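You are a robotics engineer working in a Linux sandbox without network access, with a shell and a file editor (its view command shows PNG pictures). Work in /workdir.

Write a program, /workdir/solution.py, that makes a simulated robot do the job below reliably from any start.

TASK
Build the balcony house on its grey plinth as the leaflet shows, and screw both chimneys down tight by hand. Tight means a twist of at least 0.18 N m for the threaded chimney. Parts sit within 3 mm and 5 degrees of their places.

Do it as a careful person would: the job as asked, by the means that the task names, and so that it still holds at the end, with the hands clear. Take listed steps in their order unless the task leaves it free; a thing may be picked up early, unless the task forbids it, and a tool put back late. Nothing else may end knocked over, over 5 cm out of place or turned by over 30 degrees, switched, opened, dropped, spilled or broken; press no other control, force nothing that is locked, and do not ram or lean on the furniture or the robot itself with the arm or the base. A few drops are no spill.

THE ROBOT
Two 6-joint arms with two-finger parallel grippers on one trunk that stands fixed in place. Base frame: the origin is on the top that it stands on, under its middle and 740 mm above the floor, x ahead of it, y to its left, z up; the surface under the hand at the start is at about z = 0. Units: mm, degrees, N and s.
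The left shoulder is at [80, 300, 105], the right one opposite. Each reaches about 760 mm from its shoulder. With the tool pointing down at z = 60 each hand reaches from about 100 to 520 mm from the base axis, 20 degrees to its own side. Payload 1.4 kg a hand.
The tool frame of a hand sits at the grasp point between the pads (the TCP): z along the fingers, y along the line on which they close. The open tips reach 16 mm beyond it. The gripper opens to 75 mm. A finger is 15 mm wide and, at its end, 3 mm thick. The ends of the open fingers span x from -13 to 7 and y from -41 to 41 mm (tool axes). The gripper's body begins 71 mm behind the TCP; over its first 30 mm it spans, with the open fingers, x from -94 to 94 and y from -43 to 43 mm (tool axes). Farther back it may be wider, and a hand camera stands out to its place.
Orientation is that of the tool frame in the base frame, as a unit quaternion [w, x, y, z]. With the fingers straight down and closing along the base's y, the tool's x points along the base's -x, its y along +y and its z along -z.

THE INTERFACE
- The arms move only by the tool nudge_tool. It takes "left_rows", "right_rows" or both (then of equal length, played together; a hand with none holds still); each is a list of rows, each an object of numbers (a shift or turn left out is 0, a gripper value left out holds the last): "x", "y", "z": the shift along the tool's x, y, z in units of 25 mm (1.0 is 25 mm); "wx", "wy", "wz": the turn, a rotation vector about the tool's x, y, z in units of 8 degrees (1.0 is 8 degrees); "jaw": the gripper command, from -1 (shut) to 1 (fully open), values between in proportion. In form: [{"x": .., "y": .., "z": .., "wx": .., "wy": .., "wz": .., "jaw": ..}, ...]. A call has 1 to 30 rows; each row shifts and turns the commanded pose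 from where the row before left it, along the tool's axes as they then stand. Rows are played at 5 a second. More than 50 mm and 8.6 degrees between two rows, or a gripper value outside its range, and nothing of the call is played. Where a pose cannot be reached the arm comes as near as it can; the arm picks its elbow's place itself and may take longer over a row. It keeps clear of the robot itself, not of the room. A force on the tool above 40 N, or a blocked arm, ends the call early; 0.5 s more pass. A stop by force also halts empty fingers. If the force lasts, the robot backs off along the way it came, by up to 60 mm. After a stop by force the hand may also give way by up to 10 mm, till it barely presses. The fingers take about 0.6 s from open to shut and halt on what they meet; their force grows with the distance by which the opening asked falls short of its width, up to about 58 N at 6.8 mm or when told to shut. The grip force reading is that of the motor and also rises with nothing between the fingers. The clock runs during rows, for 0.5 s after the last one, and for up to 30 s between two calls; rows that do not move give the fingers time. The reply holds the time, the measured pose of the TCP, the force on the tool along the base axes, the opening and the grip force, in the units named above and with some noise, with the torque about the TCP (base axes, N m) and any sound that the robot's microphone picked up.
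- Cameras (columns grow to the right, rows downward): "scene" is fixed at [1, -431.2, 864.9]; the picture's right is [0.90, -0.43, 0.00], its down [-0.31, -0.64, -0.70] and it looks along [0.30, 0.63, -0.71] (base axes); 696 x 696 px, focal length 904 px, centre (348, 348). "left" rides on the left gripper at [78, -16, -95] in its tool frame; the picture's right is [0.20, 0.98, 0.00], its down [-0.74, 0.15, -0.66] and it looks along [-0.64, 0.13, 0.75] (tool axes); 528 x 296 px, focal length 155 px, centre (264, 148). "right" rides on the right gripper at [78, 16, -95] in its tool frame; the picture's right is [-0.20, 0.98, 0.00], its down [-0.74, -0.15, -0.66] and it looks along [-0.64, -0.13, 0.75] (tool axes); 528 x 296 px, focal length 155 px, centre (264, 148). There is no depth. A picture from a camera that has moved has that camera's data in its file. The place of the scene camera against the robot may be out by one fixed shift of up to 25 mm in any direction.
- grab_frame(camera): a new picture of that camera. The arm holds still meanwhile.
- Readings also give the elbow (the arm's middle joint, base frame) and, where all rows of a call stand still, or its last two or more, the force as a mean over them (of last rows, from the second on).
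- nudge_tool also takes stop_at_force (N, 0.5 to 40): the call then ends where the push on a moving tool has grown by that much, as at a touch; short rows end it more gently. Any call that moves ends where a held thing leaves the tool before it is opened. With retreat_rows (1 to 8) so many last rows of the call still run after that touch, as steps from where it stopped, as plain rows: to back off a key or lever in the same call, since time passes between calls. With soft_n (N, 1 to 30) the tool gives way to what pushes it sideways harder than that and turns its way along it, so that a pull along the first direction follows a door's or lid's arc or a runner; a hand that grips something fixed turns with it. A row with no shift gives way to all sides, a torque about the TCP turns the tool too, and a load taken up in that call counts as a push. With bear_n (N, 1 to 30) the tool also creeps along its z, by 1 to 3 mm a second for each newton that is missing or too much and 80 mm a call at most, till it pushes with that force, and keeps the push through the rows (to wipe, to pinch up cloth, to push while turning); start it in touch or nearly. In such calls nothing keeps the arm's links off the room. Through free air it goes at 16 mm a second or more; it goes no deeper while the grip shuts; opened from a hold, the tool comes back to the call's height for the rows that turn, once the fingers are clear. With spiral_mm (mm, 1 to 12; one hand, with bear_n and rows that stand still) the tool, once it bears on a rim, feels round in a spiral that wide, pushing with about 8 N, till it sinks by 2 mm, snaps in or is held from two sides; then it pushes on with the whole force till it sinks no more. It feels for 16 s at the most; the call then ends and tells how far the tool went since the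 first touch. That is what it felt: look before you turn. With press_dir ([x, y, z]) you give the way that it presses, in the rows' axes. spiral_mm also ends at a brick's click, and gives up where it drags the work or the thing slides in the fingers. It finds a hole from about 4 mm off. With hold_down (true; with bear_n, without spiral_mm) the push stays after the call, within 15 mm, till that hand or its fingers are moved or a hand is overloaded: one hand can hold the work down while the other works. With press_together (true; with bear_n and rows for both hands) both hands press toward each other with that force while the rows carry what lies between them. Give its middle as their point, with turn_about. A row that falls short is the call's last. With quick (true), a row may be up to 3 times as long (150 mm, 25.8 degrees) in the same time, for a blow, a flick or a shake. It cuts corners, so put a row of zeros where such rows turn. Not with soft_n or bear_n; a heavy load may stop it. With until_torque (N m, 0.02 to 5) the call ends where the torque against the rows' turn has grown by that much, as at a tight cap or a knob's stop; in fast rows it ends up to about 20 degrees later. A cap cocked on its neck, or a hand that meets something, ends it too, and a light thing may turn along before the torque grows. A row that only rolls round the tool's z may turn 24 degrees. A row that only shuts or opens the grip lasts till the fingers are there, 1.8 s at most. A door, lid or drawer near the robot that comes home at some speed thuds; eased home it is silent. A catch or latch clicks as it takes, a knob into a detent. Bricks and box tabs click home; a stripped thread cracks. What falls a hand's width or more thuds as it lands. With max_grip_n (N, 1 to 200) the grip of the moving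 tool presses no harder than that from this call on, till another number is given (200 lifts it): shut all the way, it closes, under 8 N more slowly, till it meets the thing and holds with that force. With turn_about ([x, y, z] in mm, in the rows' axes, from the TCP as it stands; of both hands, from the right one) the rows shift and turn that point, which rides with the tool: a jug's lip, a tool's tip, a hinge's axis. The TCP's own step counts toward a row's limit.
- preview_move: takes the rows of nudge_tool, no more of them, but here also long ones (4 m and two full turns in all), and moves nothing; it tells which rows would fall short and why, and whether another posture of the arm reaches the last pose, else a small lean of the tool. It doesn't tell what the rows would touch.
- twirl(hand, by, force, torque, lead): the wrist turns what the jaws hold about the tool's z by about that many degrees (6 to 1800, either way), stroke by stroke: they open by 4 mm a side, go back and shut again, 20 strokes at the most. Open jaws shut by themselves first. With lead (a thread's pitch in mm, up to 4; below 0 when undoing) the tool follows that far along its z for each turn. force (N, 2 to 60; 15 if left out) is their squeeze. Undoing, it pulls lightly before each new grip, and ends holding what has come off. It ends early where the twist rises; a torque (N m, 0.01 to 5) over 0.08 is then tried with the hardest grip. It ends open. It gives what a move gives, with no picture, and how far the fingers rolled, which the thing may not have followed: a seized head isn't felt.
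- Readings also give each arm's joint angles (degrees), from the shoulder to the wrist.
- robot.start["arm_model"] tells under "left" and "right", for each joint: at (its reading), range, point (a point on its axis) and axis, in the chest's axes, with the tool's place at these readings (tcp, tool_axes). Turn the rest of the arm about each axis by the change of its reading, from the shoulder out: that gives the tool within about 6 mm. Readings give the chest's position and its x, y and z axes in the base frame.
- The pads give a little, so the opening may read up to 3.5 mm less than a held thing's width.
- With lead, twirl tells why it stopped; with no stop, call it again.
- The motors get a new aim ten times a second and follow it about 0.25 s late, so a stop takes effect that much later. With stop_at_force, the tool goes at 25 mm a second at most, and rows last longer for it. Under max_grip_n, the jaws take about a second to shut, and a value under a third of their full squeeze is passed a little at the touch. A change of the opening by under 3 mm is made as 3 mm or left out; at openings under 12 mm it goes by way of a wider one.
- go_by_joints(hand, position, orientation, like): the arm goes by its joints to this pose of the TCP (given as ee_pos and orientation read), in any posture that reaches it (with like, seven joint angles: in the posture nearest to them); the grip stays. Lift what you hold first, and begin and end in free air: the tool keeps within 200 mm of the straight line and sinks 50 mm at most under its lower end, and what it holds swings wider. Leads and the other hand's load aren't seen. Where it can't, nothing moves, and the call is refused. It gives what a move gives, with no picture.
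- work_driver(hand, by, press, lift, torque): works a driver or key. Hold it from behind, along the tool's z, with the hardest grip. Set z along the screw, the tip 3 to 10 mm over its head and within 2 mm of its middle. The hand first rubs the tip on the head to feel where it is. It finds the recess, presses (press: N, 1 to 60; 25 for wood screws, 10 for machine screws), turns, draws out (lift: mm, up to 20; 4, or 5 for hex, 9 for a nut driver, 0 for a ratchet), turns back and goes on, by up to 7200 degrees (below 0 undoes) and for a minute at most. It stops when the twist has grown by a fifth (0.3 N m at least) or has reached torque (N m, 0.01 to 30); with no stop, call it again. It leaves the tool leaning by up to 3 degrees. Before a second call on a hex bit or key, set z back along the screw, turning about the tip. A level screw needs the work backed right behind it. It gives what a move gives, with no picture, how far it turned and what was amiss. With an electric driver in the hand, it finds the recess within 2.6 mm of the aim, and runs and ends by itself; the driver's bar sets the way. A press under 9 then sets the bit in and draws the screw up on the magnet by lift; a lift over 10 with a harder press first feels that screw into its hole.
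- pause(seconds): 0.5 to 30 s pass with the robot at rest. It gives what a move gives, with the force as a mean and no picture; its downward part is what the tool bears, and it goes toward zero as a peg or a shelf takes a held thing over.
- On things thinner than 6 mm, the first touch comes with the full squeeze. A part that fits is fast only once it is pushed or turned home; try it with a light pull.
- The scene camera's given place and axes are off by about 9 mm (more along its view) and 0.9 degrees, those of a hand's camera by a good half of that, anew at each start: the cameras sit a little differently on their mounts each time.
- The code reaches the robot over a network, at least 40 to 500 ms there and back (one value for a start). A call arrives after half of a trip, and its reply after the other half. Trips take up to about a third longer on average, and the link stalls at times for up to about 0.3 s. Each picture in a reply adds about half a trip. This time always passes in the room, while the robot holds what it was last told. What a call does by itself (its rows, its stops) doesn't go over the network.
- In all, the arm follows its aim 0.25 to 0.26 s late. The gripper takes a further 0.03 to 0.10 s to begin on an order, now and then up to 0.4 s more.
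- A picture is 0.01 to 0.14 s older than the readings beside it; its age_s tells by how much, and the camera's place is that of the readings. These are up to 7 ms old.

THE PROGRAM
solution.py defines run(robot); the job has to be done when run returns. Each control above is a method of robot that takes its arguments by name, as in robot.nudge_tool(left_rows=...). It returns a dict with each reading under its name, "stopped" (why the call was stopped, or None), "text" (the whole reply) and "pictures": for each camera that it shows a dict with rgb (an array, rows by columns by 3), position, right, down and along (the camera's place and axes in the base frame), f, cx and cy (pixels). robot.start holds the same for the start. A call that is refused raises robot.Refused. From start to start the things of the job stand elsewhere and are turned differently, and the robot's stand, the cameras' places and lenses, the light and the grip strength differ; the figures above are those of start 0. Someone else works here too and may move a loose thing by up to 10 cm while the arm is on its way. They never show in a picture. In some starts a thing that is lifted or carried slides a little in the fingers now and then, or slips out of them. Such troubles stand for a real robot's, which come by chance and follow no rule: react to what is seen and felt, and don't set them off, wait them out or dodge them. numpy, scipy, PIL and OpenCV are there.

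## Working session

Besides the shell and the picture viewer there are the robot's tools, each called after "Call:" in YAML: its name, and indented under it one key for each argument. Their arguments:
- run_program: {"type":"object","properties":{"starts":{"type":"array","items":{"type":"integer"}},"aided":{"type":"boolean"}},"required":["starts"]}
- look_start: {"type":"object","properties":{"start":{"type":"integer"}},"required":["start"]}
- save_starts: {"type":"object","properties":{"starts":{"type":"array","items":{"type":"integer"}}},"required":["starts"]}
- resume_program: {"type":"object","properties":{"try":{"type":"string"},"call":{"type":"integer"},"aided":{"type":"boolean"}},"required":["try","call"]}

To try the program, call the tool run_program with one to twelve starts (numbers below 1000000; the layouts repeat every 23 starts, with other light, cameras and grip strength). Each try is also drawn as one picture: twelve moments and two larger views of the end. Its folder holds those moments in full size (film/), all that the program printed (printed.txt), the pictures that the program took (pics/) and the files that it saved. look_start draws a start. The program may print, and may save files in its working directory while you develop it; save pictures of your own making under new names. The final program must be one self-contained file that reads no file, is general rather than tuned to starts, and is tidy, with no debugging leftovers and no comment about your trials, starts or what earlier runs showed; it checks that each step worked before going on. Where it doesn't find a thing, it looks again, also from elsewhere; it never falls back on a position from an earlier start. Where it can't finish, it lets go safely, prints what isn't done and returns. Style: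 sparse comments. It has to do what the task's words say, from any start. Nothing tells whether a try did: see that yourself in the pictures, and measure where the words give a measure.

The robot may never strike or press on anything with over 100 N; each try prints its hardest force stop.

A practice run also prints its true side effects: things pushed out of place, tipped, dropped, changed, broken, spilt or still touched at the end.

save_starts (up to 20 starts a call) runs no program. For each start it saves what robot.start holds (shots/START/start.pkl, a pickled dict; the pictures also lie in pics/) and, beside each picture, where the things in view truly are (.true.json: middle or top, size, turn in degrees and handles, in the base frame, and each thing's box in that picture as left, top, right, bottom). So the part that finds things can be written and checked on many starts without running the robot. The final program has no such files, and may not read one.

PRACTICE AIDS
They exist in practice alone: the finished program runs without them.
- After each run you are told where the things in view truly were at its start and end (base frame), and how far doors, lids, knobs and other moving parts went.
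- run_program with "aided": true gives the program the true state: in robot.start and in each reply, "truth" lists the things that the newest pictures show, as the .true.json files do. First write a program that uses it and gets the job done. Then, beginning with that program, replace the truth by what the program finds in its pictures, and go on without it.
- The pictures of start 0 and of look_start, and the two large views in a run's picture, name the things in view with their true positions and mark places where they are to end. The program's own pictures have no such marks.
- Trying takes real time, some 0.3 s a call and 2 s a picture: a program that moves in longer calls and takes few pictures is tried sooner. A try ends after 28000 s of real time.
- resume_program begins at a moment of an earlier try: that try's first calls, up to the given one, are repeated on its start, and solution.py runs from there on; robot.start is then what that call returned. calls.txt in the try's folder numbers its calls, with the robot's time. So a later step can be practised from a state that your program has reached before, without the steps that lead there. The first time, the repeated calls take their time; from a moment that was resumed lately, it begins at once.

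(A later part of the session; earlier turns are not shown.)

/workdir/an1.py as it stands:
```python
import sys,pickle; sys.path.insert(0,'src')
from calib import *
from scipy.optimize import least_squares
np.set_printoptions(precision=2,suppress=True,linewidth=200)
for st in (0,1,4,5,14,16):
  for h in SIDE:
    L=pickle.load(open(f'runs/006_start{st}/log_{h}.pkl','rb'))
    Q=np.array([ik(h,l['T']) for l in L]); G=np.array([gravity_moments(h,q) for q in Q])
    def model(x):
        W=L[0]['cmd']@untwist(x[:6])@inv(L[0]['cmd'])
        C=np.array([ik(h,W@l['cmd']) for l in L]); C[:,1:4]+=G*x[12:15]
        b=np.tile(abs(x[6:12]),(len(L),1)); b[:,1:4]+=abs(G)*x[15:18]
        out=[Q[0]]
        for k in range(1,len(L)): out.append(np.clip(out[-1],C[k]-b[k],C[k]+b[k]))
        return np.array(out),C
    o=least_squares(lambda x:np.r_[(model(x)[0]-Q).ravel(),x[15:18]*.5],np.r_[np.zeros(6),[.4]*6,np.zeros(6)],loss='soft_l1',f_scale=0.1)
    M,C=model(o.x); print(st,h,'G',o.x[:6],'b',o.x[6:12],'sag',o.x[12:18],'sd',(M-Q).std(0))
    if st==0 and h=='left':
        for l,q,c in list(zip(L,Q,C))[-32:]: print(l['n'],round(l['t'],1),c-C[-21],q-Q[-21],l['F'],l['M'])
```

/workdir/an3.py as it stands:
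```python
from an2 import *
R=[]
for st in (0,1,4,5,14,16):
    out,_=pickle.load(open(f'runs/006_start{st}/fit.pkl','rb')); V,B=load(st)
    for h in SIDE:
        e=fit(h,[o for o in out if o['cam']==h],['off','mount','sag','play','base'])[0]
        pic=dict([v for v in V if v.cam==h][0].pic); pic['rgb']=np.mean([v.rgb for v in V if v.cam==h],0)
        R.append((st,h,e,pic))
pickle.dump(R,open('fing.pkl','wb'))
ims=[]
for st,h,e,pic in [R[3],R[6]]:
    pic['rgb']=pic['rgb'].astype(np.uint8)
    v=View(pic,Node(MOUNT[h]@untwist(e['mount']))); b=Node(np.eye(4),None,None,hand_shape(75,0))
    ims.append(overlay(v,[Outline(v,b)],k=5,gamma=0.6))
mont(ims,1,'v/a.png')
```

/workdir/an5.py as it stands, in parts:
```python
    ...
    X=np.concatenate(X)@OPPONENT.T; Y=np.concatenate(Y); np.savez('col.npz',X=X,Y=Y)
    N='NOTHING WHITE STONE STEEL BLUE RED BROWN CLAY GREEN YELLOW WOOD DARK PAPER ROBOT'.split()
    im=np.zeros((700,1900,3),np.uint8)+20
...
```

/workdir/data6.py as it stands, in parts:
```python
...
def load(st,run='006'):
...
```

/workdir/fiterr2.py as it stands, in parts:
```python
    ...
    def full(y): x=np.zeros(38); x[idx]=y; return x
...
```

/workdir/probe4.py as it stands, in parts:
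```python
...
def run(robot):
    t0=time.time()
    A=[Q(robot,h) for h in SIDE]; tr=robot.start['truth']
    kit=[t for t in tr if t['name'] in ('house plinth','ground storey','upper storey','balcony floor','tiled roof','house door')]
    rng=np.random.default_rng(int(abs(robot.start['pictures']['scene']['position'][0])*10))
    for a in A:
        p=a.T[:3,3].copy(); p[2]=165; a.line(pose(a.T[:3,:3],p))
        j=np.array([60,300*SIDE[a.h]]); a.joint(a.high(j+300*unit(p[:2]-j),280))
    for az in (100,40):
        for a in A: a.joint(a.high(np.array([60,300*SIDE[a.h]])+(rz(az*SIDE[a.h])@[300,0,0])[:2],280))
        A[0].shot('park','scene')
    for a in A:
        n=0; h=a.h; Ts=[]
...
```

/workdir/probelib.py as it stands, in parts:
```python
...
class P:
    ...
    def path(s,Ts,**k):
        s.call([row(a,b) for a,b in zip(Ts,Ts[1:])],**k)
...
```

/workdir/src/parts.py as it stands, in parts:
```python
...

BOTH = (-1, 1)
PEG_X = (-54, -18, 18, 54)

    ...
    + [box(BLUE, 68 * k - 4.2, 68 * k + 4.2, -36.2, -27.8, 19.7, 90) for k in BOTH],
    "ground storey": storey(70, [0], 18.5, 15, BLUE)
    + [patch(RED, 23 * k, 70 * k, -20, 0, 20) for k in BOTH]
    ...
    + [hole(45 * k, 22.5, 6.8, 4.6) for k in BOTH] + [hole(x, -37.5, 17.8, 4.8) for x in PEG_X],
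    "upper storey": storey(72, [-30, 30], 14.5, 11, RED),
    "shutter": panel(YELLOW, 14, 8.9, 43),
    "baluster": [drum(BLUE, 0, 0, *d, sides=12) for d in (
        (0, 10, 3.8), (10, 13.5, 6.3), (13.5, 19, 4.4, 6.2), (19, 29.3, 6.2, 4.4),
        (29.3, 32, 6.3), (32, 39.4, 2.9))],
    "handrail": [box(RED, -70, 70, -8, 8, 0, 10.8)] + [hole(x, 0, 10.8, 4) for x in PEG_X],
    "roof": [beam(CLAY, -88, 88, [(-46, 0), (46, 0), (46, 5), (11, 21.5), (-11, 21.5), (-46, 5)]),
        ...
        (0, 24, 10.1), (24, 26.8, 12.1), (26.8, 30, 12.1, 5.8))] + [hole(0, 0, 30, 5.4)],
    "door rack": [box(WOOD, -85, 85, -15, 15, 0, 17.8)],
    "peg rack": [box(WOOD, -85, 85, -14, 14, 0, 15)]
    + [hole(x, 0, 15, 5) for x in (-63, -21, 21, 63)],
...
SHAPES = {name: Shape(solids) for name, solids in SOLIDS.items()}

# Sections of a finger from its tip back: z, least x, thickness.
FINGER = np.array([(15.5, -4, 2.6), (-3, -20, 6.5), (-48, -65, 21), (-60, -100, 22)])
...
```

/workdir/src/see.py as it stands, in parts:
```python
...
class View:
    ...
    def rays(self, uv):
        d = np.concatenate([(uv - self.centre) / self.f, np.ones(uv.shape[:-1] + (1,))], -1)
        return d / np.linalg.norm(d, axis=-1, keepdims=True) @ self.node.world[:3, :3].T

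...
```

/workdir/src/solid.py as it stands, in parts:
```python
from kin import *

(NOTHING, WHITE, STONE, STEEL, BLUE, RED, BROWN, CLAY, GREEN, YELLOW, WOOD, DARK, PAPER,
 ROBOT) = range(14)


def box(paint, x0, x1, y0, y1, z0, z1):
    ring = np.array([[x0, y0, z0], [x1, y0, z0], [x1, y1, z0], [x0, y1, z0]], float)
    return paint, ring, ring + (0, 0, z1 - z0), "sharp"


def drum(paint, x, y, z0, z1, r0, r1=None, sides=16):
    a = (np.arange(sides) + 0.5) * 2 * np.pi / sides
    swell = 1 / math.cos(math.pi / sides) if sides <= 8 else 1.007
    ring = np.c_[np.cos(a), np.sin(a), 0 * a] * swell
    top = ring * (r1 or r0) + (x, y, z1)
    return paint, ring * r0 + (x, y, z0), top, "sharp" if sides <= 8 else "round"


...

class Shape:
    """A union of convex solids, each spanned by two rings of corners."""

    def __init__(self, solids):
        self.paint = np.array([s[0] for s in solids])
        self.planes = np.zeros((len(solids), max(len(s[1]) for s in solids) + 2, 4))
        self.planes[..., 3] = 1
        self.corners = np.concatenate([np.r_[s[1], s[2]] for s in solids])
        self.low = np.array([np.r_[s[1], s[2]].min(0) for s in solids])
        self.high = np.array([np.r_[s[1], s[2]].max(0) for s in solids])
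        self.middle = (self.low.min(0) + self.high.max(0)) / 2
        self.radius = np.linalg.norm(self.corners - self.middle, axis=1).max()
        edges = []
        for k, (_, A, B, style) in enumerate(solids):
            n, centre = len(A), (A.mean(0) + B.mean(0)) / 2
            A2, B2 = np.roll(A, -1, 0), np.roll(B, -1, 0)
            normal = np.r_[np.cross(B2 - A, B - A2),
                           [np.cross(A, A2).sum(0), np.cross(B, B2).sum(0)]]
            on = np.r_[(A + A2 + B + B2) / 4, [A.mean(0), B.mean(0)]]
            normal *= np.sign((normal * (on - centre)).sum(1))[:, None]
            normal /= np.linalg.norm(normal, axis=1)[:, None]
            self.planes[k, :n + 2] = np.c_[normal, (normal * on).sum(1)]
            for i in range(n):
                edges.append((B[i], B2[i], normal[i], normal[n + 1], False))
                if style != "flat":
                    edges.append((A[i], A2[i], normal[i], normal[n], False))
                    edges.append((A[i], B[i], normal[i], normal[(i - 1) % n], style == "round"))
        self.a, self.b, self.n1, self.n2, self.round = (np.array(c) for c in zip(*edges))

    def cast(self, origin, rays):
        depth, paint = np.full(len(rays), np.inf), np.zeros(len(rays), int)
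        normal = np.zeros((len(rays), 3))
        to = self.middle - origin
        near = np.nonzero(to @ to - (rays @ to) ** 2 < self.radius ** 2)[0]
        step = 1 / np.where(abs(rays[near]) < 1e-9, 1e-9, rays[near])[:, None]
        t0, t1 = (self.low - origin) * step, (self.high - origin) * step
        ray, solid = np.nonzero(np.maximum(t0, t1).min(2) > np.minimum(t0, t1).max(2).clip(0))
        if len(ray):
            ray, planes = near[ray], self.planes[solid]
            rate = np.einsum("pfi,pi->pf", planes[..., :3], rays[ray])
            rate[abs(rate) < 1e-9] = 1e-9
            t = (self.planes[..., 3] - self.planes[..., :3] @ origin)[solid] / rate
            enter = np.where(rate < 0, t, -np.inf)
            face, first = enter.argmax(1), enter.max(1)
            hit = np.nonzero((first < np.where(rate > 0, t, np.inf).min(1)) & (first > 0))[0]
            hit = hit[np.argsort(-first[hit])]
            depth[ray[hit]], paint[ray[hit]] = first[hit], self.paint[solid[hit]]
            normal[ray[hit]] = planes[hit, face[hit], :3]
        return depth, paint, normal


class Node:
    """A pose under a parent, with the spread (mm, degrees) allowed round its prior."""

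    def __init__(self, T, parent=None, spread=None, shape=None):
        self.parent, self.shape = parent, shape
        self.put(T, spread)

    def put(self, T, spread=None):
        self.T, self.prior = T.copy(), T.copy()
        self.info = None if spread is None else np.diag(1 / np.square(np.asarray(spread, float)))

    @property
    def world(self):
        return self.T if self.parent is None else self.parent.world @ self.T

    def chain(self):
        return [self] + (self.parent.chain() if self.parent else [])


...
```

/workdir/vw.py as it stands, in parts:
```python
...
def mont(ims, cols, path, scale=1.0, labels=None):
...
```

View /workdir/v/a.png

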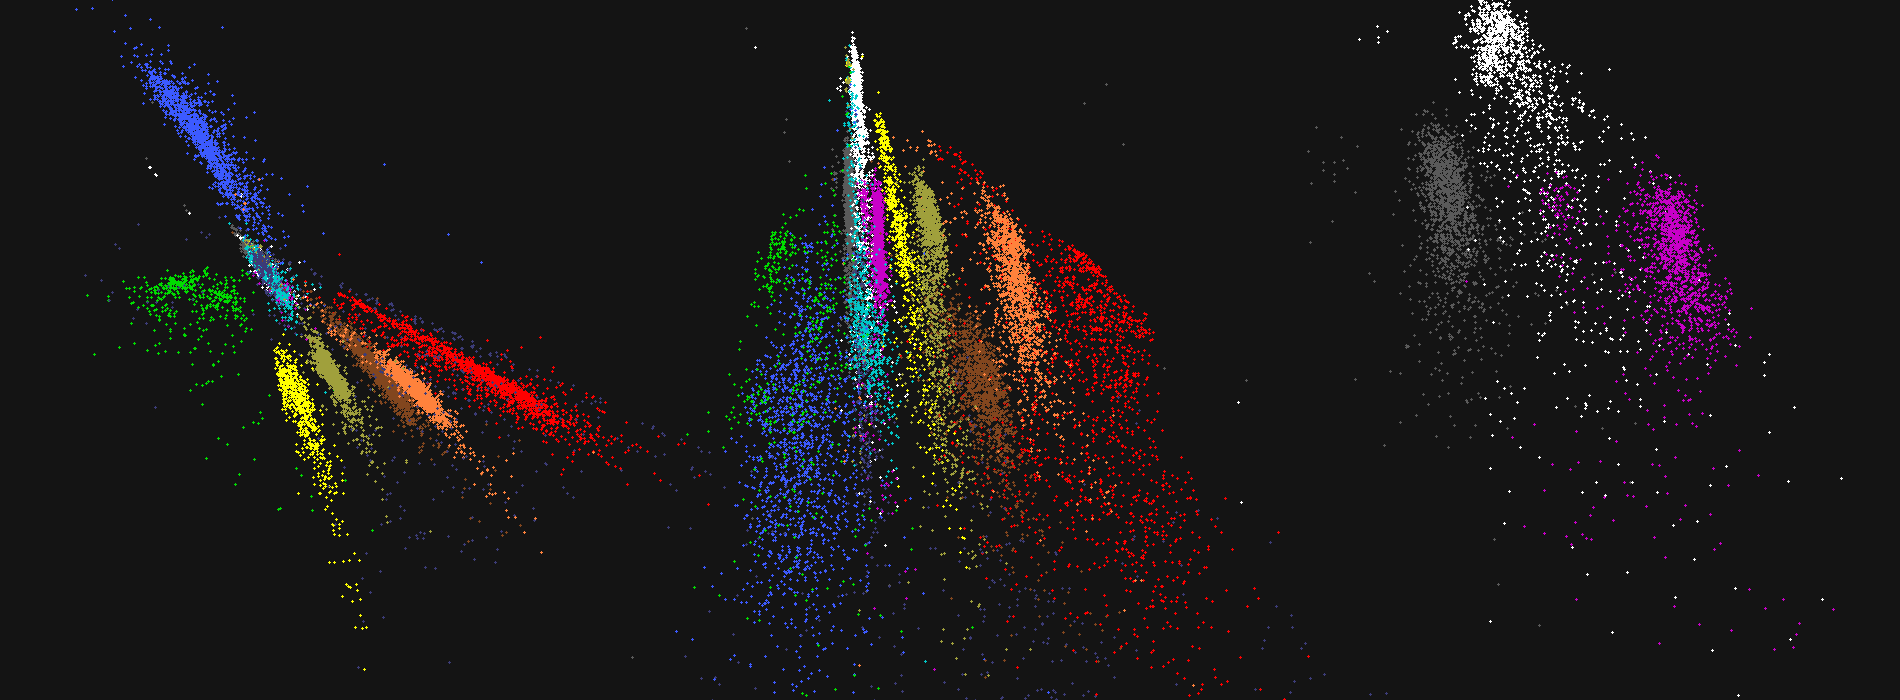

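```bash
cd /workdir; mkdir -p old; cp -r src old/src1; mv fiterr*.py meas*.py sfm.py pshapes.py probe[1-3].py cal2.pkl e2.npy true2.pkl an1.py an3.py an4.py old/
cat > src/kin.py <<'E'
import functools
import itertools
import math

import cv2
import numpy as np
from scipy.spatial.transform import Rotation

# ---------------------------------------------------------------- poses and arm kinematics

SIDE = {"left": 1.0, "right": -1.0}
BOTH = (-1, 1)
UP = np.array([0.0, 0.0, 1.0])
LOW = np.array([-148.0, -88.0, 2.0, -88.0, 2.0, -118.0])
HIGH = np.array([173.0, 118.0, 175.0, 88.0, 178.0, 118.0])
UPPER, FORE, FORE_BEND, WRIST = 264.0, 252.24, 13.76, 74.05
HAND = np.array([44.0, 0.0, 166.3])
RANDOM = np.random.default_rng(1)


def norm(v):
    return np.sqrt(np.square(v).sum(-1))


def unit(v):
    return np.asarray(v, float) / (norm(v)[..., None] + 1e-12)


def wrap(a, period=360.0):
    return (a + period / 2) % period - period / 2


def heading(v):
    return np.degrees(np.arctan2(v[..., 1], v[..., 0]))


def rot(v):
    return Rotation.from_rotvec(v, degrees=True).as_matrix()


def rotvec(R):
    return Rotation.from_matrix(R).as_rotvec(degrees=True)


def turn(axis, degrees):
    a = np.radians(degrees)
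    i, j = (axis + 1) % 3, (axis + 2) % 3
    T = np.zeros(np.shape(a) + (4, 4))
    T[..., axis, axis] = T[..., 3, 3] = 1
    T[..., i, i] = T[..., j, j] = np.cos(a)
    T[..., j, i], T[..., i, j] = np.sin(a), -np.sin(a)
    return T


rx, ry, rz = (functools.partial(turn, axis) for axis in range(3))


def shift(p):
    T = np.zeros(np.shape(p)[:-1] + (4, 4)) + np.eye(4)
    T[..., :3, 3] = p
    return T


def raised(T, height):
    return shift(np.multiply.outer(height, UP)) @ T


def inv(T):
    out = np.zeros_like(T)
    out[..., :3, :3] = np.swapaxes(T[..., :3, :3], -1, -2)
    out[..., :3, 3:] = -out[..., :3, :3] @ T[..., :3, 3:]
    out[..., 3, 3] = 1
    return out


def apply(T, P):
    return np.asarray(P, float) @ T[:3, :3].T + T[:3, 3]


def apply_all(T, P):
    return P @ np.swapaxes(T[..., :3, :3], -1, -2) + T[..., None, :3, 3]


def twist(T):
    return np.concatenate([T[..., :3, 3], rotvec(T[..., :3, :3])], -1)


def untwist(x):
    T = shift(x[..., :3])
    T[..., :3, :3] = rot(x[..., 3:])
    return T


def apart(A, B):
    """Distance and angle between poses."""
    x = twist(inv(A) @ B)
    return norm(x[..., :3]), norm(x[..., 3:])


def straight(A, B, step):
    distance, angle = apart(A, B)
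    share = np.linspace(0, 1, int(max(distance / step, angle / min(step, 7))) + 2)
    return A @ untwist(share[:, None] * twist(inv(A) @ B))


def foot(hand):
    return np.array([60.0, 300 * SIDE[hand], 0.0])


def frames(hand, q):
    """The frames behind the six joints, and the tool's."""
    s, q = SIDE[hand], np.moveaxis(q, -1, 0)
    A = shift(foot(hand) + 105 * UP) @ rz(-s * q[0])
    B = A @ shift((20, 0, 0)) @ ry(q[1])
    C = B @ shift(UPPER * UP) @ ry(q[2] - FORE_BEND)
    D = C @ shift(FORE * UP) @ ry(q[3] + FORE_BEND)
    E = D @ shift(WRIST * UP) @ rx(-s * (q[4] - 90))
    F = E @ rz(-s * q[5])
    return A, B, C, D, E, F, F @ shift(HAND)


def fk(hand, q):
    return frames(hand, q)[-1]


def ik(hand, T):
    """Joint angles for tool poses; where one is out of reach the elbow comes out straight."""
    s = SIDE[hand]
    w = T[..., :3, 3] - T[..., :3, :3] @ HAND - foot(hand) - 105 * UP
    R = rz(-heading(w)) @ T
    pitch = np.arctan2(R[..., 0, 2], R[..., 2, 2]) % (2 * np.pi)
    swing = -np.degrees(np.arcsin(R[..., 1, 2].clip(-1, 1)))
    roll = heading((rx(-swing) @ ry(-np.degrees(pitch)) @ R)[..., 0])
    r = norm(w[..., :2]) - 20 - WRIST * np.sin(pitch)
    z = w[..., 2] - WRIST * np.cos(pitch)
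    bend = np.arccos(((r * r + z * z - UPPER ** 2 - FORE ** 2) / (2 * UPPER * FORE)).clip(-1, 1))
    q1 = np.degrees(np.arctan2(r, z) - np.arctan2(FORE * np.sin(bend), UPPER + FORE * np.cos(bend)))
    q2 = np.degrees(bend) + FORE_BEND
    return np.stack([-s * heading(w), q1, q2, np.degrees(pitch) - q1 - q2, 90 - s * swing, -s * roll], -1)


def gravity_moments(hand, q):
    """The moments of the arm's weight about its joints, in N m."""
    _, B, C, D, E, F, _ = frames(hand, q)
    b, c, d, e = (X[..., :3, 3] for X in (B, C, D, E))
    f = e + 70 * F[..., :3, 2]
    masses = [(1.5, (b + c) / 2), (1.0, (c + d) / 2), (0.85, (d + 3 * e) / 4), (0.7, f)]
    moments = np.zeros(np.shape(q))
    for k, pivot in enumerate((b, c, d, e)):
        axis = B[..., :3, 1] if k < 3 else -SIDE[hand] * D[..., :3, 0]
        lever = sum(m * (p - pivot) for m, p in masses[k:]) * 0.00981
        moments[..., k + 1] = lever[..., 0] * axis[..., 1] - lever[..., 1] * axis[..., 0]
    return moments
E
python - <<'E'
s=open('/workdir/src/solid.py').read()
s=s.replace('''from kin import *

''','''from kin import *

# ---------------------------------------------------------------- solids

''')
s=s.replace('''        depth, paint = np.full(len(rays), np.inf), np.zeros(len(rays), int)
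        normal = np.zeros((len(rays), 3))
        to = self.middle - origin
        near = np.nonzero(to @ to - (rays @ to) ** 2 < self.radius ** 2)[0]
        step = 1 / np.where(abs(rays[near]) < 1e-9, 1e-9, rays[near])[:, None]
''','@@')
a=s.index('@@'); b=s.index('class Node')
s=s[:a]+'''        """Every hit, the nearest last: the ray's number, depth, paint and normal."""
        step = 1 / np.where(abs(rays) < 1e-9, 1e-9, rays).T[..., None]
        t0, t1 = ((corner - origin).T[:, None] * step for corner in (self.low, self.high))
        ray, solid = np.nonzero(np.maximum(t0, t1).min(0) > np.minimum(t0, t1).max(0).clip(0))
        planes = self.planes[solid, :, :3]
        rate = (planes @ rays[ray, :, None])[..., 0]
        rate[abs(rate) < 1e-9] = 1e-9
        t = (self.planes[..., 3] - self.planes[..., :3] @ origin)[solid] / rate
        enter = np.where(rate < 0, t, -np.inf)
        face, depth = enter.argmax(1), enter.max(1)
        hit = np.nonzero((depth < np.where(rate > 0, t, np.inf).min(1)) & (depth > 0))[0]
        hit = hit[np.argsort(-depth[hit])]
        return ray[hit], depth[hit], self.paint[solid[hit]], planes[hit, face[hit]]


class Node:
    """A pose under a parent, with the spread (mm, degrees) allowed round its prior."""

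    def __init__(self, T, parent=None, spread=(1,) * 6, shape=None):
        self.parent, self.shape = parent, shape
        self.put(T, spread)

    def put(self, T, spread):
        self.T, self.prior, self.spread = T, T, np.array(spread, float)

    @property
    def world(self):
        return self.T if self.parent is None else self.parent.world @ self.T

    @property
    def middle(self):
        return apply(self.world, self.shape.middle)

    def chain(self):
        return [self] + (self.parent.chain() if self.parent else [])


def cast(origin, rays, bodies):
    depth, paint = np.full(len(rays), 1e5), np.zeros(len(rays), int)
    normal, which = np.zeros((len(rays), 3)), np.full(len(rays), -1)
    for k, body in enumerate(bodies):
        W = body.world
        to = apply(W, body.shape.middle) - origin
        clear = to @ to - body.shape.radius ** 2
        near = np.nonzero(rays @ to > (math.sqrt(clear) if clear > 0 else -np.inf))[0]
        if len(near):
            i, d, p, n = body.shape.cast((origin - W[:3, 3]) @ W[:3, :3], rays[near] @ W[:3, :3])
            first = d < depth[near[i]]
            i = near[i][first]
            depth[i], paint[i], normal[i], which[i] = d[first], p[first], n[first] @ W[:3, :3].T, k
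    return depth, paint, normal, which
'''
s=s.replace('''class Shape:''','''def limb(a, b, r):
    a, b = np.array(a, float), np.array(b, float)
    axes = np.linalg.svd([b - a])[2]
    ring = drum(ROBOT, 0, 0, 0, 0, r, sides=8)[1][:, :2] @ axes[1:]
    cap = unit(b - a) * 0.8 * r
    return ROBOT, ring + a - cap, ring + b + cap, "sharp"


class Shape:''')
s=s.replace("np.linalg.norm(self.corners - self.middle, axis=1).max()","norm(self.corners - self.middle).max()")
s=s.replace('''            normal *= np.sign((normal * (on - centre)).sum(1))[:, None]
            normal /= np.linalg.norm(normal, axis=1)[:, None]
''','''            normal = unit(normal * np.sign((normal * (on - centre)).sum(1))[:, None])
''')
open('/workdir/src/solid.py','w').write(s)
s=open('/workdir/src/parts.py').read()
s=s.replace("BOTH = (-1, 1)\n","# ---------------------------------------------------------------- the kit and the robot's body\n\n")
s=s[:s.index('# Sections of a finger')]+'''# Sections of a finger from its tip back: z, least x, inner and outer y.
FINGER = np.array([(14.6, -4.4, 0, 2.75), (3.6, -16, 0.4, 4.8), (-11.8, -29.3, 0.95, 7.6),
                   (-51.2, -63.5, 3.4, 24.2), (-62, -100, 4.1, 26)])
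FINGER_FACE = 5.8
# Capsules round the arm: frame, two ends, radius.
LIMBS = [(0, (0, 0, -85), (5, 0, -30), 45), (1, (0, -16, 0), (0, 16, 0), 40),
         (1, (0, 0, 40), (0, 0, 230), 35), (2, (0, -16, 0), (0, 16, 0), 40),
         (2, (-55, -16, 20), (-55, 16, 20), 36), (2, (-52, 0, 40), (0, 0, 250), 31),
         (3, (0, -12, 0), (0, 12, 0), 34), (3, (-70, 0, 72), (0, 0, 72), 34),
         (3, (-10, 0, 20), (-10, 0, 60), 34), (5, (0, 0, 0), (0, 0, 65), 30)]
MAST = [((0, 0, 0), (0, 0, 40), 62), ((0, 0, 60), (0, 0, 800), 24), ((0, 0, 800), (30, 0, 950), 45)]


@functools.lru_cache(8)
def hand_shape(width, rim):
    half = width / 2
    solids = [box(ROBOT, -102, 8 + rim, -max(43, half + 26 + rim), max(43, half + 26 + rim), -130, -64 + rim)]
    for k in BOTH:
        rings = [np.array([(x - rim, a - rim, z), (FINGER_FACE + rim, a - rim, z),
                           (FINGER_FACE + rim, b + rim, z), (x - rim, b + rim, z)]) + (0, half, rim)
                 for z, x, a, b in FINGER]
        solids += [(ROBOT, a * (1, k, 1), b * (1, k, 1), "sharp") for a, b in zip(rings, rings[1:])]
    return Shape(solids)


LIMB_SHAPES = {k: Shape([limb(a, b, r + 3) for j, a, b, r in LIMBS if j == k]) for k in (0, 1, 2, 3, 5)}
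LIMB_SHAPES[6] = Shape([box(ROBOT, -15, 100, -36, 36, -135, -104)])
MAST_BODY = Node(np.eye(4), shape=Shape([limb(*m) for m in MAST]))
'''
open('/workdir/src/parts.py','w').write(s)
import numpy as np
D=np.load('/workdir/col.npz'); X,Y=D['X'],D['Y']
N='NOTHING WHITE STONE STEEL BLUE RED BROWN CLAY GREEN YELLOW WOOD'.split()
for k,n in enumerate(N):
    x=X[Y==k]
    for it in range(2):
        m=np.median(x,0); d=x-m; q=np.einsum('ni,ij,nj->n',d,np.linalg.inv(np.cov(d.T)),d); x=x[q<14]
    m=x.mean(0); u=m[1:]/np.linalg.norm(m[1:]); sat=x[:,1:]@u; ac=x[:,1:]@[-u[1],u[0]]
    sl=np.polyfit(x[:,0]-m[0],sat,1); print(n,np.round([m[0],x[:,0].std(),np.degrees(np.arctan2(u[1],u[0])),sl[1],sl[0],(sat-np.polyval(sl,x[:,0]-m[0])).std(),ac.std()],3).tolist())
E
```

```text
NOTHING [-0.025, 0.157, 17.213, 0.0, -0.01, 0.008, 0.012]
WHITE [0.358, 0.219, -56.24, 0.047, -0.083, 0.018, 0.006]
STONE [-0.17, 0.142, -53.395, 0.158, -0.064, 0.021, 0.007]
STEEL [-0.448, 0.353, -51.976, 0.08, -0.118, 0.048, 0.013]
BLUE [-1.055, 0.414, 113.062, 0.408, -0.077, 0.158, 0.045]
RED [-0.81, 0.495, -28.631, 0.889, -0.222, 0.201, 0.028]
BROWN [-0.81, 0.2, -43.746, 0.597, -0.373, 0.078, 0.022]
CLAY [-0.386, 0.228, -40.142, 0.72, -0.22, 0.058, 0.015]
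GREEN [-0.567, 0.412, -139.154, 0.25, -0.144, 0.066, 0.092]
YELLOW [-0.157, 0.339, -72.109, 0.547, -0.311, 0.079, 0.024]
WOOD [-0.269, 0.308, -56.671, 0.496, -0.119, 0.053, 0.014]
```

```bash
cd /workdir; cat > src/see.py <<'E'
from parts import *

# ---------------------------------------------------------------- pictures and model fitting

OPPONENT = np.array([[1 / 3, 1 / 3, 1 / 3], [1.0, -1.0, 0.0], [-0.45, -0.45, 0.9]], np.float32)
# Log colours against the table's: lightness and its spread, hue, saturation, its change with
# lightness, its spread, and the spread across the hue.
TONES = {NOTHING: (-0.1, 0.25, -55, 0.0, 0.0, 0.016, 0.02),
         WHITE: (0.3, 0.36, -56, 0.055, -0.08, 0.022, 0.02),
         STONE: (-0.2, 0.28, -53, 0.16, -0.06, 0.034, 0.02),
         BLUE: (-1.0, 0.55, 113, 0.42, -0.08, 0.17, 0.06),
         RED: (-0.8, 0.55, -29, 0.89, -0.22, 0.22, 0.045),
         BROWN: (-0.85, 0.3, -44, 0.6, -0.3, 0.1, 0.035),
         CLAY: (-0.4, 0.33, -40, 0.72, -0.22, 0.085, 0.03),
         GREEN: (-0.57, 0.5, -139, 0.27, -0.14, 0.085, 0.08),
         YELLOW: (-0.15, 0.45, -72, 0.55, -0.31, 0.11, 0.04),
         WOOD: (-0.27, 0.38, -57, 0.5, -0.12, 0.075, 0.028)}
SHADED = 0.3


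def camera_pose(picture):
    u, _, v = np.linalg.svd(np.array([picture["right"], picture["down"], picture["along"]]).T)
    T = shift(picture["position"])
    T[:3, :3] = u @ v
    return T


def lookup(image, uv, how=cv2.INTER_LINEAR):
    flat = (uv.reshape(-1, 2) - 0.5).clip(-9, 9999)
    grid = np.zeros((len(flat) // 128 * 128 + 128, 2), np.float32)
    grid[:len(flat)] = flat
    out = cv2.remap(image, grid.reshape(-1, 128, 2), None, how, borderMode=cv2.BORDER_REPLICATE)
    return out.reshape(len(grid), -1)[:len(flat)].reshape(uv.shape[:-1] + image.shape[2:])


def lattice(*ranges):
    return np.stack(np.meshgrid(*ranges, indexing="ij"), -1).astype(float)


def log_colour(rgb):
    return np.log(rgb + np.float32(8)) @ OPPONENT.T


class View:
    def __init__(self, picture, node, robot_bodies=()):
        self.rgb, self.f = np.asarray(picture["rgb"]), picture["f"]
        self.centre = np.array([picture["cx"], picture["cy"]])
        self.size = np.array(self.rgb.shape[1::-1])
        self.node, self.robot_bodies, self.grey = node, list(robot_bodies), None

    @property
    def eye(self):
        return self.node.world[:3, 3]

    @property
    @functools.lru_cache(3)
    def image(self):
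        return cv2.GaussianBlur(cv2.transform(self.rgb.astype(np.float32), OPPONENT), (0, 0), 0.55)

    @property
    @functools.lru_cache(2)
    def grain(self):
        """The edges' strength and direction, the angle doubled."""
        gx, gy = (cv2.Sobel(self.image, -1, *d, scale=1 / 8) for d in ((1, 0), (0, 1)))
        xx, yy, xy = (cv2.transform(a, np.ones((1, 3))) for a in (gx * gx, gy * gy, gx * gy))
        k = 1 / (xx + yy + (0.06 * (self.image[..., 0] + 30)) ** 2)
        return cv2.merge([(xx - yy) * k, 2 * xy * k])

    @property
    @functools.lru_cache(2)
    def paint_maps(self):
        return np.concatenate([(255 * self.paints(rows)).astype(np.uint8) for rows in
                               np.array_split(cv2.GaussianBlur(self.rgb, (0, 0), 0.7), 12)], 1)

    def paints(self, rgb):
        """How likely each paint is for these colours."""
        light, a, b = np.moveaxis(log_colour(rgb) - np.float32(self.grey), -1, 0).copy()
        odds = np.zeros((ROBOT + 1,) + light.shape, np.float32)
        for paint, (l0, dl, hue, s0, slope, ds, dh) in TONES.items():
            c, s = math.cos(math.radians(hue)), math.sin(math.radians(hue))
            miss = (((light - l0) / dl) ** 2 + ((c * a + s * b - s0 - slope * (light - l0)) / ds) ** 2
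                    + ((c * b - s * a) / dh) ** 2)
            odds[paint] = (dl * ds * dh) ** -0.7 / np.square(np.square(1 + miss / 5))
        odds /= odds.sum(0) + 0.5
        odds[PAPER], odds[DARK] = odds[WHITE], light < -0.5
        return odds

    def table_colours(self):
        uv = lattice(*(np.arange(3, n, 7) for n in self.size)).reshape(-1, 2)
        rays = self.rays(uv)
        p = self.eye - rays * self.eye[2] / np.minimum(rays[:, 2:], -1e-3)
        top = (abs(p[:, :2] - (290, 0)) < (240, 600)).all(1)
        return log_colour(lookup(self.rgb, uv[top][cast(self.eye, rays[top], self.robot_bodies)[3] < 0]))

    def project(self, P):
        c = apply(inv(self.node.world), P)
        return c[..., :2] / np.maximum(c[..., 2:], 1e-3) * self.f + self.centre

    def rays(self, uv):
        d = np.concatenate([(uv - self.centre) / self.f, np.ones(uv.shape[:-1] + (1,))], -1)
        return unit(d) @ self.node.world[:3, :3].T

    def within(self, uv, rim=3):
        return ((uv > rim) & (uv < self.size - rim)).all(-1)


def commonest_grey(colours):
    colours = colours[(norm(colours[:, 1:]) < 0.22) & (colours[:, 0] > 3.8)]
    some = colours[::len(colours) // 400 + 1] / (0.3, 0.02, 0.02)
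    crowd = norm(some[:, None] - some) < 1
    return some[crowd[crowd.sum(1).argmax()]].mean(0) * (0.3, 0.02, 0.02)


class Outline:
    """Points on the edges of a body that one view can see."""

    def __init__(self, view, body, others=(), gap=2.5):
        self.view, self.body = view, body
        shape, W = body.shape, body.world
        eye = apply(inv(W), view.eye)
        front1, front2 = (((eye - shape.a) * n).sum(1) > 0 for n in (shape.n1, shape.n2))
        edge = np.nonzero(np.where(shape.round, front1 != front2, front1 | front2))[0]
        a, b = shape.a[edge] - eye, shape.b[edge] - eye
        la, lb, length = norm(a), norm(b), norm(unit(a) - unit(b)) * view.f / gap
        count = np.ceil(length + 1e-6).astype(int)
        i = np.repeat(np.arange(len(edge)), count)
        s = (np.arange(len(i)) - (np.cumsum(count) - count)[i] + 0.5) / count[i]
        s = s * la[i] / (s * la[i] + (1 - s) * lb[i])
        self.points, self.along = shape.a[edge[i]] + (b - a)[i] * s[:, None], unit(b - a)[i]
        self.weight = (length / count)[i] * np.where(apply(W, self.points)[:, 2] < 1, SHADED, 1)
        self.inward = np.zeros(len(i))
        uv, n = self.pixels()
        shown = view.within(uv) & (length[i] > 0.08)
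        self.keep(shown)
        rays = view.rays(uv[shown] + n[shown] * np.array([0, -0.2, 0.2, -1.9, 1.9])[:, None, None])
        bodies = list(dict.fromkeys([body, *others, *view.robot_bodies])) if shown.any() else []
        depth, paint, normal, which = cast(view.eye, rays.reshape(-1, 3), bodies)
        depth, paint, which = (x.reshape(5, len(self.points)) for x in (depth, paint, which))
        normal = normal.reshape(rays.shape)

        def differ(j, k, limit):
            bent = ((normal[j] * normal[k]).sum(1) < limit) & (paint[j] != NOTHING)
            return (paint[j] != paint[k]) | bent

        reach = norm(self.points - eye)
        self.weight *= np.where(paint[1] != paint[2], 1.0, 0.5)
        self.weight *= np.where(differ(1, 3, -0.2) | differ(2, 4, -0.2), 0.3, 1.0)
        sharp = ~shape.round[edge[i][shown]]
        self.weight *= np.where((differ(1, 3, 0.5) | differ(2, 4, 0.5)) & sharp, 0.5, 1.0)
        main = (which == 0) & (paint == shape.paint[0])
        self.inward = 1.0 * main[2] - main[1]
        hidden = ((paint == ROBOT) & (which > 0) & (depth < reach + 3)).any(0)
        self.keep((depth[0] > reach - 0.2) & differ(1, 2, 0.85) & ~hidden)
        self.anchor = self.pixels()[0]

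    def keep(self, mask):
        for name in ("points", "along", "weight", "inward"):
            setattr(self, name, getattr(self, name)[mask])

    def pixels(self):
        uv, ahead = self.view.project(apply(self.body.world, [self.points, self.points + 0.05 * self.along]))
        return uv, unit(ahead - uv)[:, ::-1] * (-1, 1)

    def match(self, reach):
        """Finds the picture's edge across each point, within about reach pixels."""
        uv, n = self.pixels()
        s = np.arange(-math.ceil(2 * reach) - 3, math.ceil(2 * reach) + 4) * 0.5
        line = uv[:, None] + n[:, None] * s[:, None]
        side = 1.1 * (n[:, ::-1] * (1, -1))[:, None]
        taps = lookup(self.view.image, np.array([line - side, line, line + side]), cv2.INTER_CUBIC)
        mean = taps.mean(0)
        slope, skew = norm(mean[:, 2:] - mean[:, :-2]), norm(taps[2] - taps[0])[:, 2:-2] / 2.2
        left, mid, right = slope[:, :-2], slope[:, 1:-1], slope[:, 2:]
        force = (mid - skew - 1.0).clip(0) / (mean[:, 2:-2, 0].clip(0) + 30)
        force = force / (force + 0.045) * ((mid >= left) & (mid > right))
        best = (force * np.exp(-(s[2:-2] / reach) ** 2 * 0.7)).argmax(1)
        left, mid, right, self.force = (x[np.arange(len(uv)), best] for x in (left, mid, right, force))
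        offset = s[2:-2][best] + (0.25 * (right - left) / (2 * mid - left - right + 1e-6)).clip(-0.3, 0.3)
        self.normal, self.target = n, uv + n * offset[:, None]

    def residual(self):
        P, C = apply(self.body.world, self.points), self.view.node.world
        c = (P - C[:3, 3]) @ C[:3, :3]
        z = np.maximum(c[:, 2:], 1.0)
        x = c[:, :2] / z
        miss = ((x * self.view.f + self.view.centre - self.target) * self.normal).sum(1)
        pull = np.c_[self.normal, -(self.normal * x).sum(1)] * self.view.f / z @ C[:3, :3].T
        return miss, P, pull

    def support(self):
        miss = self.residual()[0]
        return (self.weight * (self.force / 0.45).clip(0, 1) * np.exp(-(miss / 0.8) ** 2)).sum()


def normal_equations(outlines, nodes, scale):
    H = np.diag(np.concatenate([node.spread for node in nodes]) ** -2.0)
    g = H @ twist(np.array([inv(node.prior) @ node.T for node in nodes])).ravel()
    for o in outlines:
        carriers = o.body.chain()
        moving = [k for k, node in enumerate(nodes) if (node in carriers) != (node in o.view.node.chain())]
        if not moving:
            continue
        miss, P, pull = o.residual()
        w = o.weight * o.force / (1 + (miss / scale) ** 2) ** 2 / (0.45 * scale + 0.2) ** 2
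        J = []
        for k in moving:
            W = nodes[k].world
            along = pull @ W[:3, :3] * (1 if nodes[k] in carriers else -1)
            J += [along, np.radians(np.cross((P - W[:3, 3]) @ W[:3, :3], along))]
        J, columns = np.hstack(J), (6 * np.array(moving)[:, None] + np.arange(6)).ravel()
        H[np.ix_(columns, columns)] += J.T @ (J * w[:, None])
        g[columns] += J.T @ (w * miss)
    return H, g


def align(views, bodies, nodes, others=(), reaches=(3.0, 2.0, 1.2), solve=np.linalg.solve):
    """Moves the nodes till the bodies' edges lie on those of the pictures."""
    others = [*bodies, *others]
    outlines = [Outline(v, b, others) for v in views for b in bodies]
    for reach in reaches:
        outlines = [o if abs(o.pixels()[0] - o.anchor).max() < 1.5 else Outline(o.view, o.body, others)
                    for o in outlines if len(o.points)]
        outlines = [o for o in outlines if len(o.points)]
        for o in outlines:
            o.match(reach)
        for scale in (1.1 * reach, 0.6 * reach):
            steps = untwist(-solve(*normal_equations(outlines, nodes, scale)).reshape(-1, 6))
            for node, step in zip(nodes, steps):
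                node.T = node.T @ step
    return outlines


def agreement(outlines, body=None, view=None):
    """The share of the expected edges that is seen, and their amount."""
    mine = [o for o in outlines if body in (None, o.body) and view in (None, o.view)]
    total = sum(o.weight.sum() for o in mine)
    return sum(o.support() for o in mine) / (total + 1.0), total


def colour_agreement(views, body, others):
    """The share of a body that shows its own paint, small patches counting for more."""
    seen, expected = np.zeros((2, ROBOT + 1))
    for view in views:
        uv = view.project(apply(body.world, body.shape.corners)).clip(0, view.size)
        low, high = uv.min(0), uv.max(0)
        uv = lattice(*np.linspace(low, high, 20).T).reshape(-1, 2)
        _, paint, _, which = cast(view.eye, view.rays(uv), [body, *others, *view.robot_bodies])
        uv, paint = uv[which == 0], paint[which == 0]
        area = np.prod(high - low) ** 0.75
        np.add.at(expected, paint, area)
        odds = view.paints(lookup(view.rgb, uv))[paint, np.arange(len(uv))]
        np.add.at(seen, paint, area * np.minimum(2 * odds, 1))
    weight = np.sqrt(expected)
    weight[STEEL] = 0
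    return (seen / (expected + 1e-9)) @ weight / (weight.sum() + 1e-9)


class Matcher:
    """Scores many poses at once against a picture's edges and the borders of one paint."""

    def __init__(self, view, paint=None):
        self.view, self.field, self.blurred = view, view.grain, {}
        if paint is not None:
            area = view.paint_maps[paint].astype(np.float32) / 255
            slopes = [cv2.Sobel(area, -1, *d, scale=0.4) for d in ((1, 0), (0, 1))]
            self.field = cv2.merge([view.grain, *slopes])

    def search(self, bodies, node, spread, others=(), blurs=(3.5, 2.4, 1.6, 1.0), count=2000):
        view = self.view
        outlines = [Outline(view, b, [*bodies, *others], gap=4) for b in bodies]
        P, n, w, inward = (np.concatenate(x) for x in zip(*[
            (apply(o.body.world, o.points), o.pixels()[1], o.weight, o.inward) for o in outlines]))
        if len(P) < 4:
            return 0.0
        some = np.argsort(-w * RANDOM.uniform(0.3, 1, len(w)))[:80 + 12 * len(bodies)]
        wanted = np.c_[n[:, 0] ** 2 - n[:, 1] ** 2, 2 * n.prod(1), n * inward[:, None]] * w[:, None]
        wanted = np.float32(wanted[some, :self.field.shape[2]] / (w[some].sum() + 1.5)).ravel()
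        local = np.float32(np.c_[apply(inv(node.world), P[some]), np.ones(len(some))].T)
        lens = np.c_[np.eye(3, 2) * view.f, np.r_[view.centre - 0.5, 1], np.zeros(3)]
        lens = lens @ inv(view.node.world) @ node.world
        x, spread = np.zeros((1, 6)), np.array(spread, float)
        for level, blur in enumerate(blurs):
            if blur not in self.blurred:
                self.blurred[blur] = cv2.GaussianBlur(self.field, (0, 0), blur)
            tries = count // 3 if level else count
            x = np.r_[x, x[np.arange(tries) % len(x)] + RANDOM.normal(size=(tries, 6)) * spread]
            c = (np.float32(lens @ untwist(x)).reshape(-1, 4) @ local).reshape(len(x), 3, -1)
            z = np.maximum(c[:, 2], 1)
            found = cv2.remap(self.blurred[blur], c[:, 0] / z, c[:, 1] / z, cv2.INTER_LINEAR)
            score = found.reshape(len(x), -1) @ wanted
            x, spread = x[np.argsort(-score)[:max(3, count // 80 >> level)]], spread * (0.5 if level else 0.3)
        node.T = node.T @ (inv(untwist(x[0])) if node in view.node.chain() else untwist(x[0]))
        return score.max()
E
cat > src/find.py <<'E'
from see import *

# ---------------------------------------------------------------- finding things

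STOCK = {"plinth": 1, "roof": 1, "floor": 1, "door": 1, "shutter": 2, "door rack": 1, "peg rack": 1,
         "leaflet": 2, "upper storey": 1, "ground storey": 1, "handrail": 1, "baluster": 4, "chimney": 2}
FIXTURES = ("door rack", "peg rack", "leaflet")
SYMMETRY = {"roof": 2, "handrail": 2, "door rack": 2, "peg rack": 2, "chimney": 8, "baluster": 24}
RACK_FLOOR = 6.0
SIDES_DOWN = [rx(90), rx(-90), ry(90), ry(-90), rx(180)]
TOPPLED = {"ground storey": SIDES_DOWN, "upper storey": SIDES_DOWN, "door": SIDES_DOWN[:4] + [rx(0)],
           "shutter": SIDES_DOWN[:4] + [rx(0)], "floor": [rx(188.4)], "baluster": [rx(90)],
           "roof": [rx(221.5), rx(180)], "handrail": [rx(90)], "chimney": [rx(85.2)]}


def rests(name, toppled):
    """Poses in which a part may lie at the origin."""
    if not toppled:
        return [shift(UP * RACK_FLOOR * (name in ("door", "shutter")))]
    return [raised(R, -apply(R, SHAPES[name].corners)[:, 2].min()) for R in TOPPLED.get(name, [])]


class Part(Node):
    def __init__(self, name, T):
        super().__init__(T, shape=SHAPES[name])
        self.name = name

    def loosen(self, slide, swivel, rise=0.25, tilt=0.15):
        """Sets the spread round the present pose, given along and across the table."""
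        R = self.world[:3, :3] ** 2
        self.put(self.T, np.sqrt(np.square([(slide, slide, rise), (tilt, tilt, swivel)]) @ R).ravel())

    def depth_in(self, other):
        """How deep the middles of this part's solids lie in another's."""
        p = apply(inv(other.world) @ self.world, (self.shape.low + self.shape.high) / 2)[:, None]
        return np.minimum(p - other.shape.low, other.shape.high - p).min(2).max()


def likely_spots(view, name, height, known, count):
    """Places on the table where a picture shows a part's paint that nothing known explains."""
    shape = SHAPES[name]
    paint, step = shape.paint[0], max(3.0, shape.radius / 16)
    grid = lattice(np.arange(-60, 760, step), np.arange(-860, 860, step), [height])[:, :, 0]
    uv = view.project(grid)
    mass = lookup(view.paint_maps[paint], uv) / np.float32(255) * view.within(uv)
    mass[(mass < 0.4) | (norm(grid - view.eye) > 0.2 * shape.radius * view.f)] = 0
    hit = cast(view.eye, unit(grid[mass > 0] - view.eye), [*known, *view.robot_bodies])[1]
    mass[mass > 0] *= ~np.isin(hit, (paint, ROBOT, PAPER, STEEL))
    size = 0.3 * shape.radius / step
    peak = cv2.GaussianBlur(mass, (0, 0), size) - 0.8 * cv2.GaussianBlur(mass, (0, 0), 3 * size)
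    i, j = np.nonzero((peak == cv2.dilate(peak, np.ones((int(2 * size) * 2 + 1,) * 2))) & (peak > 0.08))
    best = np.argsort(-peak[i, j])[:count]
    return grid[i[best], j[best]]


def guesses(matcher, name, rest, spot, known):
    """The poses round a spot that suit one picture best."""
    shape, view = SHAPES[name], matcher.view
    period = 360 / SYMMETRY.get(name, 1) if rest[2, 2] > 0.9 else 360
    pixels = shape.radius * view.f / norm(spot - view.eye)
    blurs = (5.0, 2.4, 1.6) if pixels > 70 else (2.4, 1.6, 1.0) if pixels > 15 else (1.6, 1.0, 1.0)
    found = []
    for yaw in np.arange(0, period, 22.5):
        T = rz(yaw) @ rest
        part = Part(name, shift((spot - apply(T, shape.middle)) * (1, 1, 0)) @ T)
        part.loosen(2 + shape.radius / 7, 7)
        found.append((matcher.search([part], part, part.spread, known, blurs, 400), part))
    found.sort(key=lambda f: -f[0])
    return [part for score, part in found[:3] if score > max(0.25, 0.75 * found[0][0])]


def judge(part, views, known, slack=1.0):
    """Fits a part to the pictures; tells from 0 to 1 how well it suits them."""
    others = [k for k in known if k is not part]
    part.loosen(6, 6, 0.25 * slack ** 2, 0.15 * slack)
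    edges, amount = agreement(align(views, [part], [part], others))
    if amount < 3 + part.shape.radius / 5 or any(part.depth_in(k) > 3 for k in others):
        return 0.0
    part.dbg = edges, colour_agreement(views, part, others), amount  # DEV
    return edges * min(1.0, 0.15 + colour_agreement(views, part, others))


def best_views(views, point, count):
    views = [v for v in views if v.within(v.project(point))
             and cast(v.eye, unit([point - v.eye]), v.robot_bodies)[0][0] > norm(point - v.eye)]
    return sorted(views, key=lambda v: norm(point - v.eye) / v.f)[:count]


def hunt(name, wanted, view, views, known, toppled=False, slack=1.0):
    """Up to so many parts of a kind that one view shows and the others bear out."""
    matcher, found = Matcher(view, SHAPES[name].paint[0]), []
    poses = rests(name, toppled)
    if not poses:
        return []
    height = np.mean([apply(rest, SHAPES[name].middle)[2] for rest in poses]) * (0.15 if name == "plinth" else 1)
    for spot in likely_spots(view, name, height, known, wanted + 3):
        some = list(dict.fromkeys([view] + best_views(views, spot, 4)))
        rated = [(judge(part, some, known + found, slack), part) for rest in poses
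                 for part in guesses(matcher, name, rest, spot, known + found)]
        merit, part = max(rated, key=lambda r: r[0], default=(0, None))
        TRACE.append((name, spot, merit, part))  # DEV
        if merit > 0.5:
            found.append(part)
        if len(found) == wanted:
            break
    return found
TRACE = []  # DEV
E
cat > data6.py <<'E'
import os; os.environ['OPENBLAS_NUM_THREADS']='1'
import sys,pickle,json,time; sys.path.insert(0,'/workdir/src')
from find import *
from vw import *
cv2.setNumThreads(1)
np.set_printoptions(precision=2,suppress=True,linewidth=200)
NAME={'house plinth':'plinth','ground storey':'ground storey','upper storey':'upper storey','balcony floor':'floor','tiled roof':'roof','handrail':'handrail','baluster':'baluster','threaded chimney':'chimney','house door':'door','balcony shutter':'shutter','leaflet':'leaflet'}
def arm_bodies(h,q,w=75):
    F=frames(h,q); return [Node(F[k],shape=s) for k,s in LIMB_SHAPES.items()]+[Node(F[6],shape=hand_shape(w,6))]
def err(part,truth):
    c=[t for t in truth if NAME.get(t['name'])==part.name]
    if part.name in ('door rack','peg rack'):
        c=[dict(t,centre=np.add(t['centre'],[-71*(part.name=='peg rack'),0,0])) for t in truth if t['name']=='house door']
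    if not c: return 999,0
    t=min(c,key=lambda t:norm((part.middle-t['centre'])[:2]))
    return norm((part.middle-t['centre'])[:2]),abs(wrap(heading(part.world[:3,0])-t['yaw'],360/SYMMETRY.get(part.name,1)))*(part.name not in('baluster','chimney'))
E
cat > t_find.py <<'E'
from data6 import *
ims=[]
for st in eval(sys.argv[1]):
    s=pickle.load(open(f'shots/{st}/start.pkl','rb')); p=s['pictures']['scene']; tr=json.load(open(f'shots/{st}/pics/000_scene.true.json'))['things']
    v=View(p,Node(camera_pose(p),None,[9,9,12,.6,.6,.6]),[MAST_BODY]+[b for h in SIDE for b in arm_bodies(h,np.delete(s[h+'_joint angles'],2))])
    v.grey=commonest_grey(v.table_colours()); known=[]; t=time.time(); TRACE.clear()
    for name,n in STOCK.items():
        new=hunt(name,n,v,[v],known,slack=6 if len(known)<2 else 3 if len(known)<4 else 2); known+=new
        if new and len(known)<7:
            for b in known:
                T=rests(b.name,False)[0]; T=shift(b.T[:3,3]*(1,1,0))@rz(heading(b.T[:3,0]))@T; b.prior=T; b.spread=np.array([30,30,.25,.15,.15,20])
            align([v],known,known+[v.node],(),(2,1.2))
    out=[]
    for name,spot,m,part in TRACE:
        if part is not None and m>0:
            e=err(part,tr); ok=e[0]<35 and e[1]<8
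            if name!='leaflet' and ((ok and m<0.56) or (not ok and m>0.42)): out.append(f"{'low' if ok else 'FALSE'} {name} {m:.2f} ({part.dbg[0]:.2f} {part.dbg[1]:.2f} {part.dbg[2]:.0f})")
    print(st,f'{time.time()-t:.1f}s',len(known),'missing',[n for n,k in STOCK.items() if sum(b.name==n for b in known)<(k if n!='leaflet' else 1)],out)
    im=v.rgb.copy()
    for b in known+v.robot_bodies:
        rb=v.robot_bodies; v.robot_bodies=rb if b in known else []
        for uv in Outline(v,b,known).pixels()[0].astype(int): im[uv[1],uv[0]]=(0,255,0) if b in known else (255,0,255)
        v.robot_bodies=rb
    ims.append(im)
mont(ims[:6],3,'v/a.png',.95)
E
python t_find.py "range(6)"
```

```text
0 3.5s 13 missing ['roof', 'peg rack', 'leaflet', 'upper storey', 'ground storey'] ['FALSE floor 0.44 (0.44 0.92 72)', 'FALSE door rack 0.69 (0.71 0.81 115)']
1 3.2s 13 missing ['roof', 'peg rack', 'ground storey', 'handrail', 'baluster', 'chimney'] ['FALSE door rack 0.60 (0.66 0.75 67)', 'FALSE upper storey 0.57 (0.57 0.84 197)']
2 3.2s 14 missing ['peg rack', 'leaflet', 'upper storey', 'ground storey'] ['FALSE door rack 0.59 (0.61 0.83 134)']
3 2.5s 13 missing ['shutter', 'peg rack', 'leaflet', 'baluster'] ['FALSE door 0.62 (0.62 0.99 19)', 'FALSE shutter 0.43 (0.43 0.88 10)', 'FALSE door rack 0.56 (0.59 0.79 65)', 'FALSE peg rack 0.47 (0.60 0.63 48)', 'FALSE chimney 0.45 (0.45 0.88 11)']
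4 2.8s 10 missing ['roof', 'door', 'shutter', 'peg rack', 'leaflet', 'upper storey', 'handrail', 'baluster'] ['FALSE shutter 0.74 (0.74 0.87 35)', 'FALSE door rack 0.56 (0.56 0.99 46)']
5 3.0s 11 missing ['roof', 'shutter', 'peg rack', 'leaflet', 'upper storey', 'ground storey', 'chimney'] ['FALSE door rack 0.54 (0.60 0.75 99)']
```

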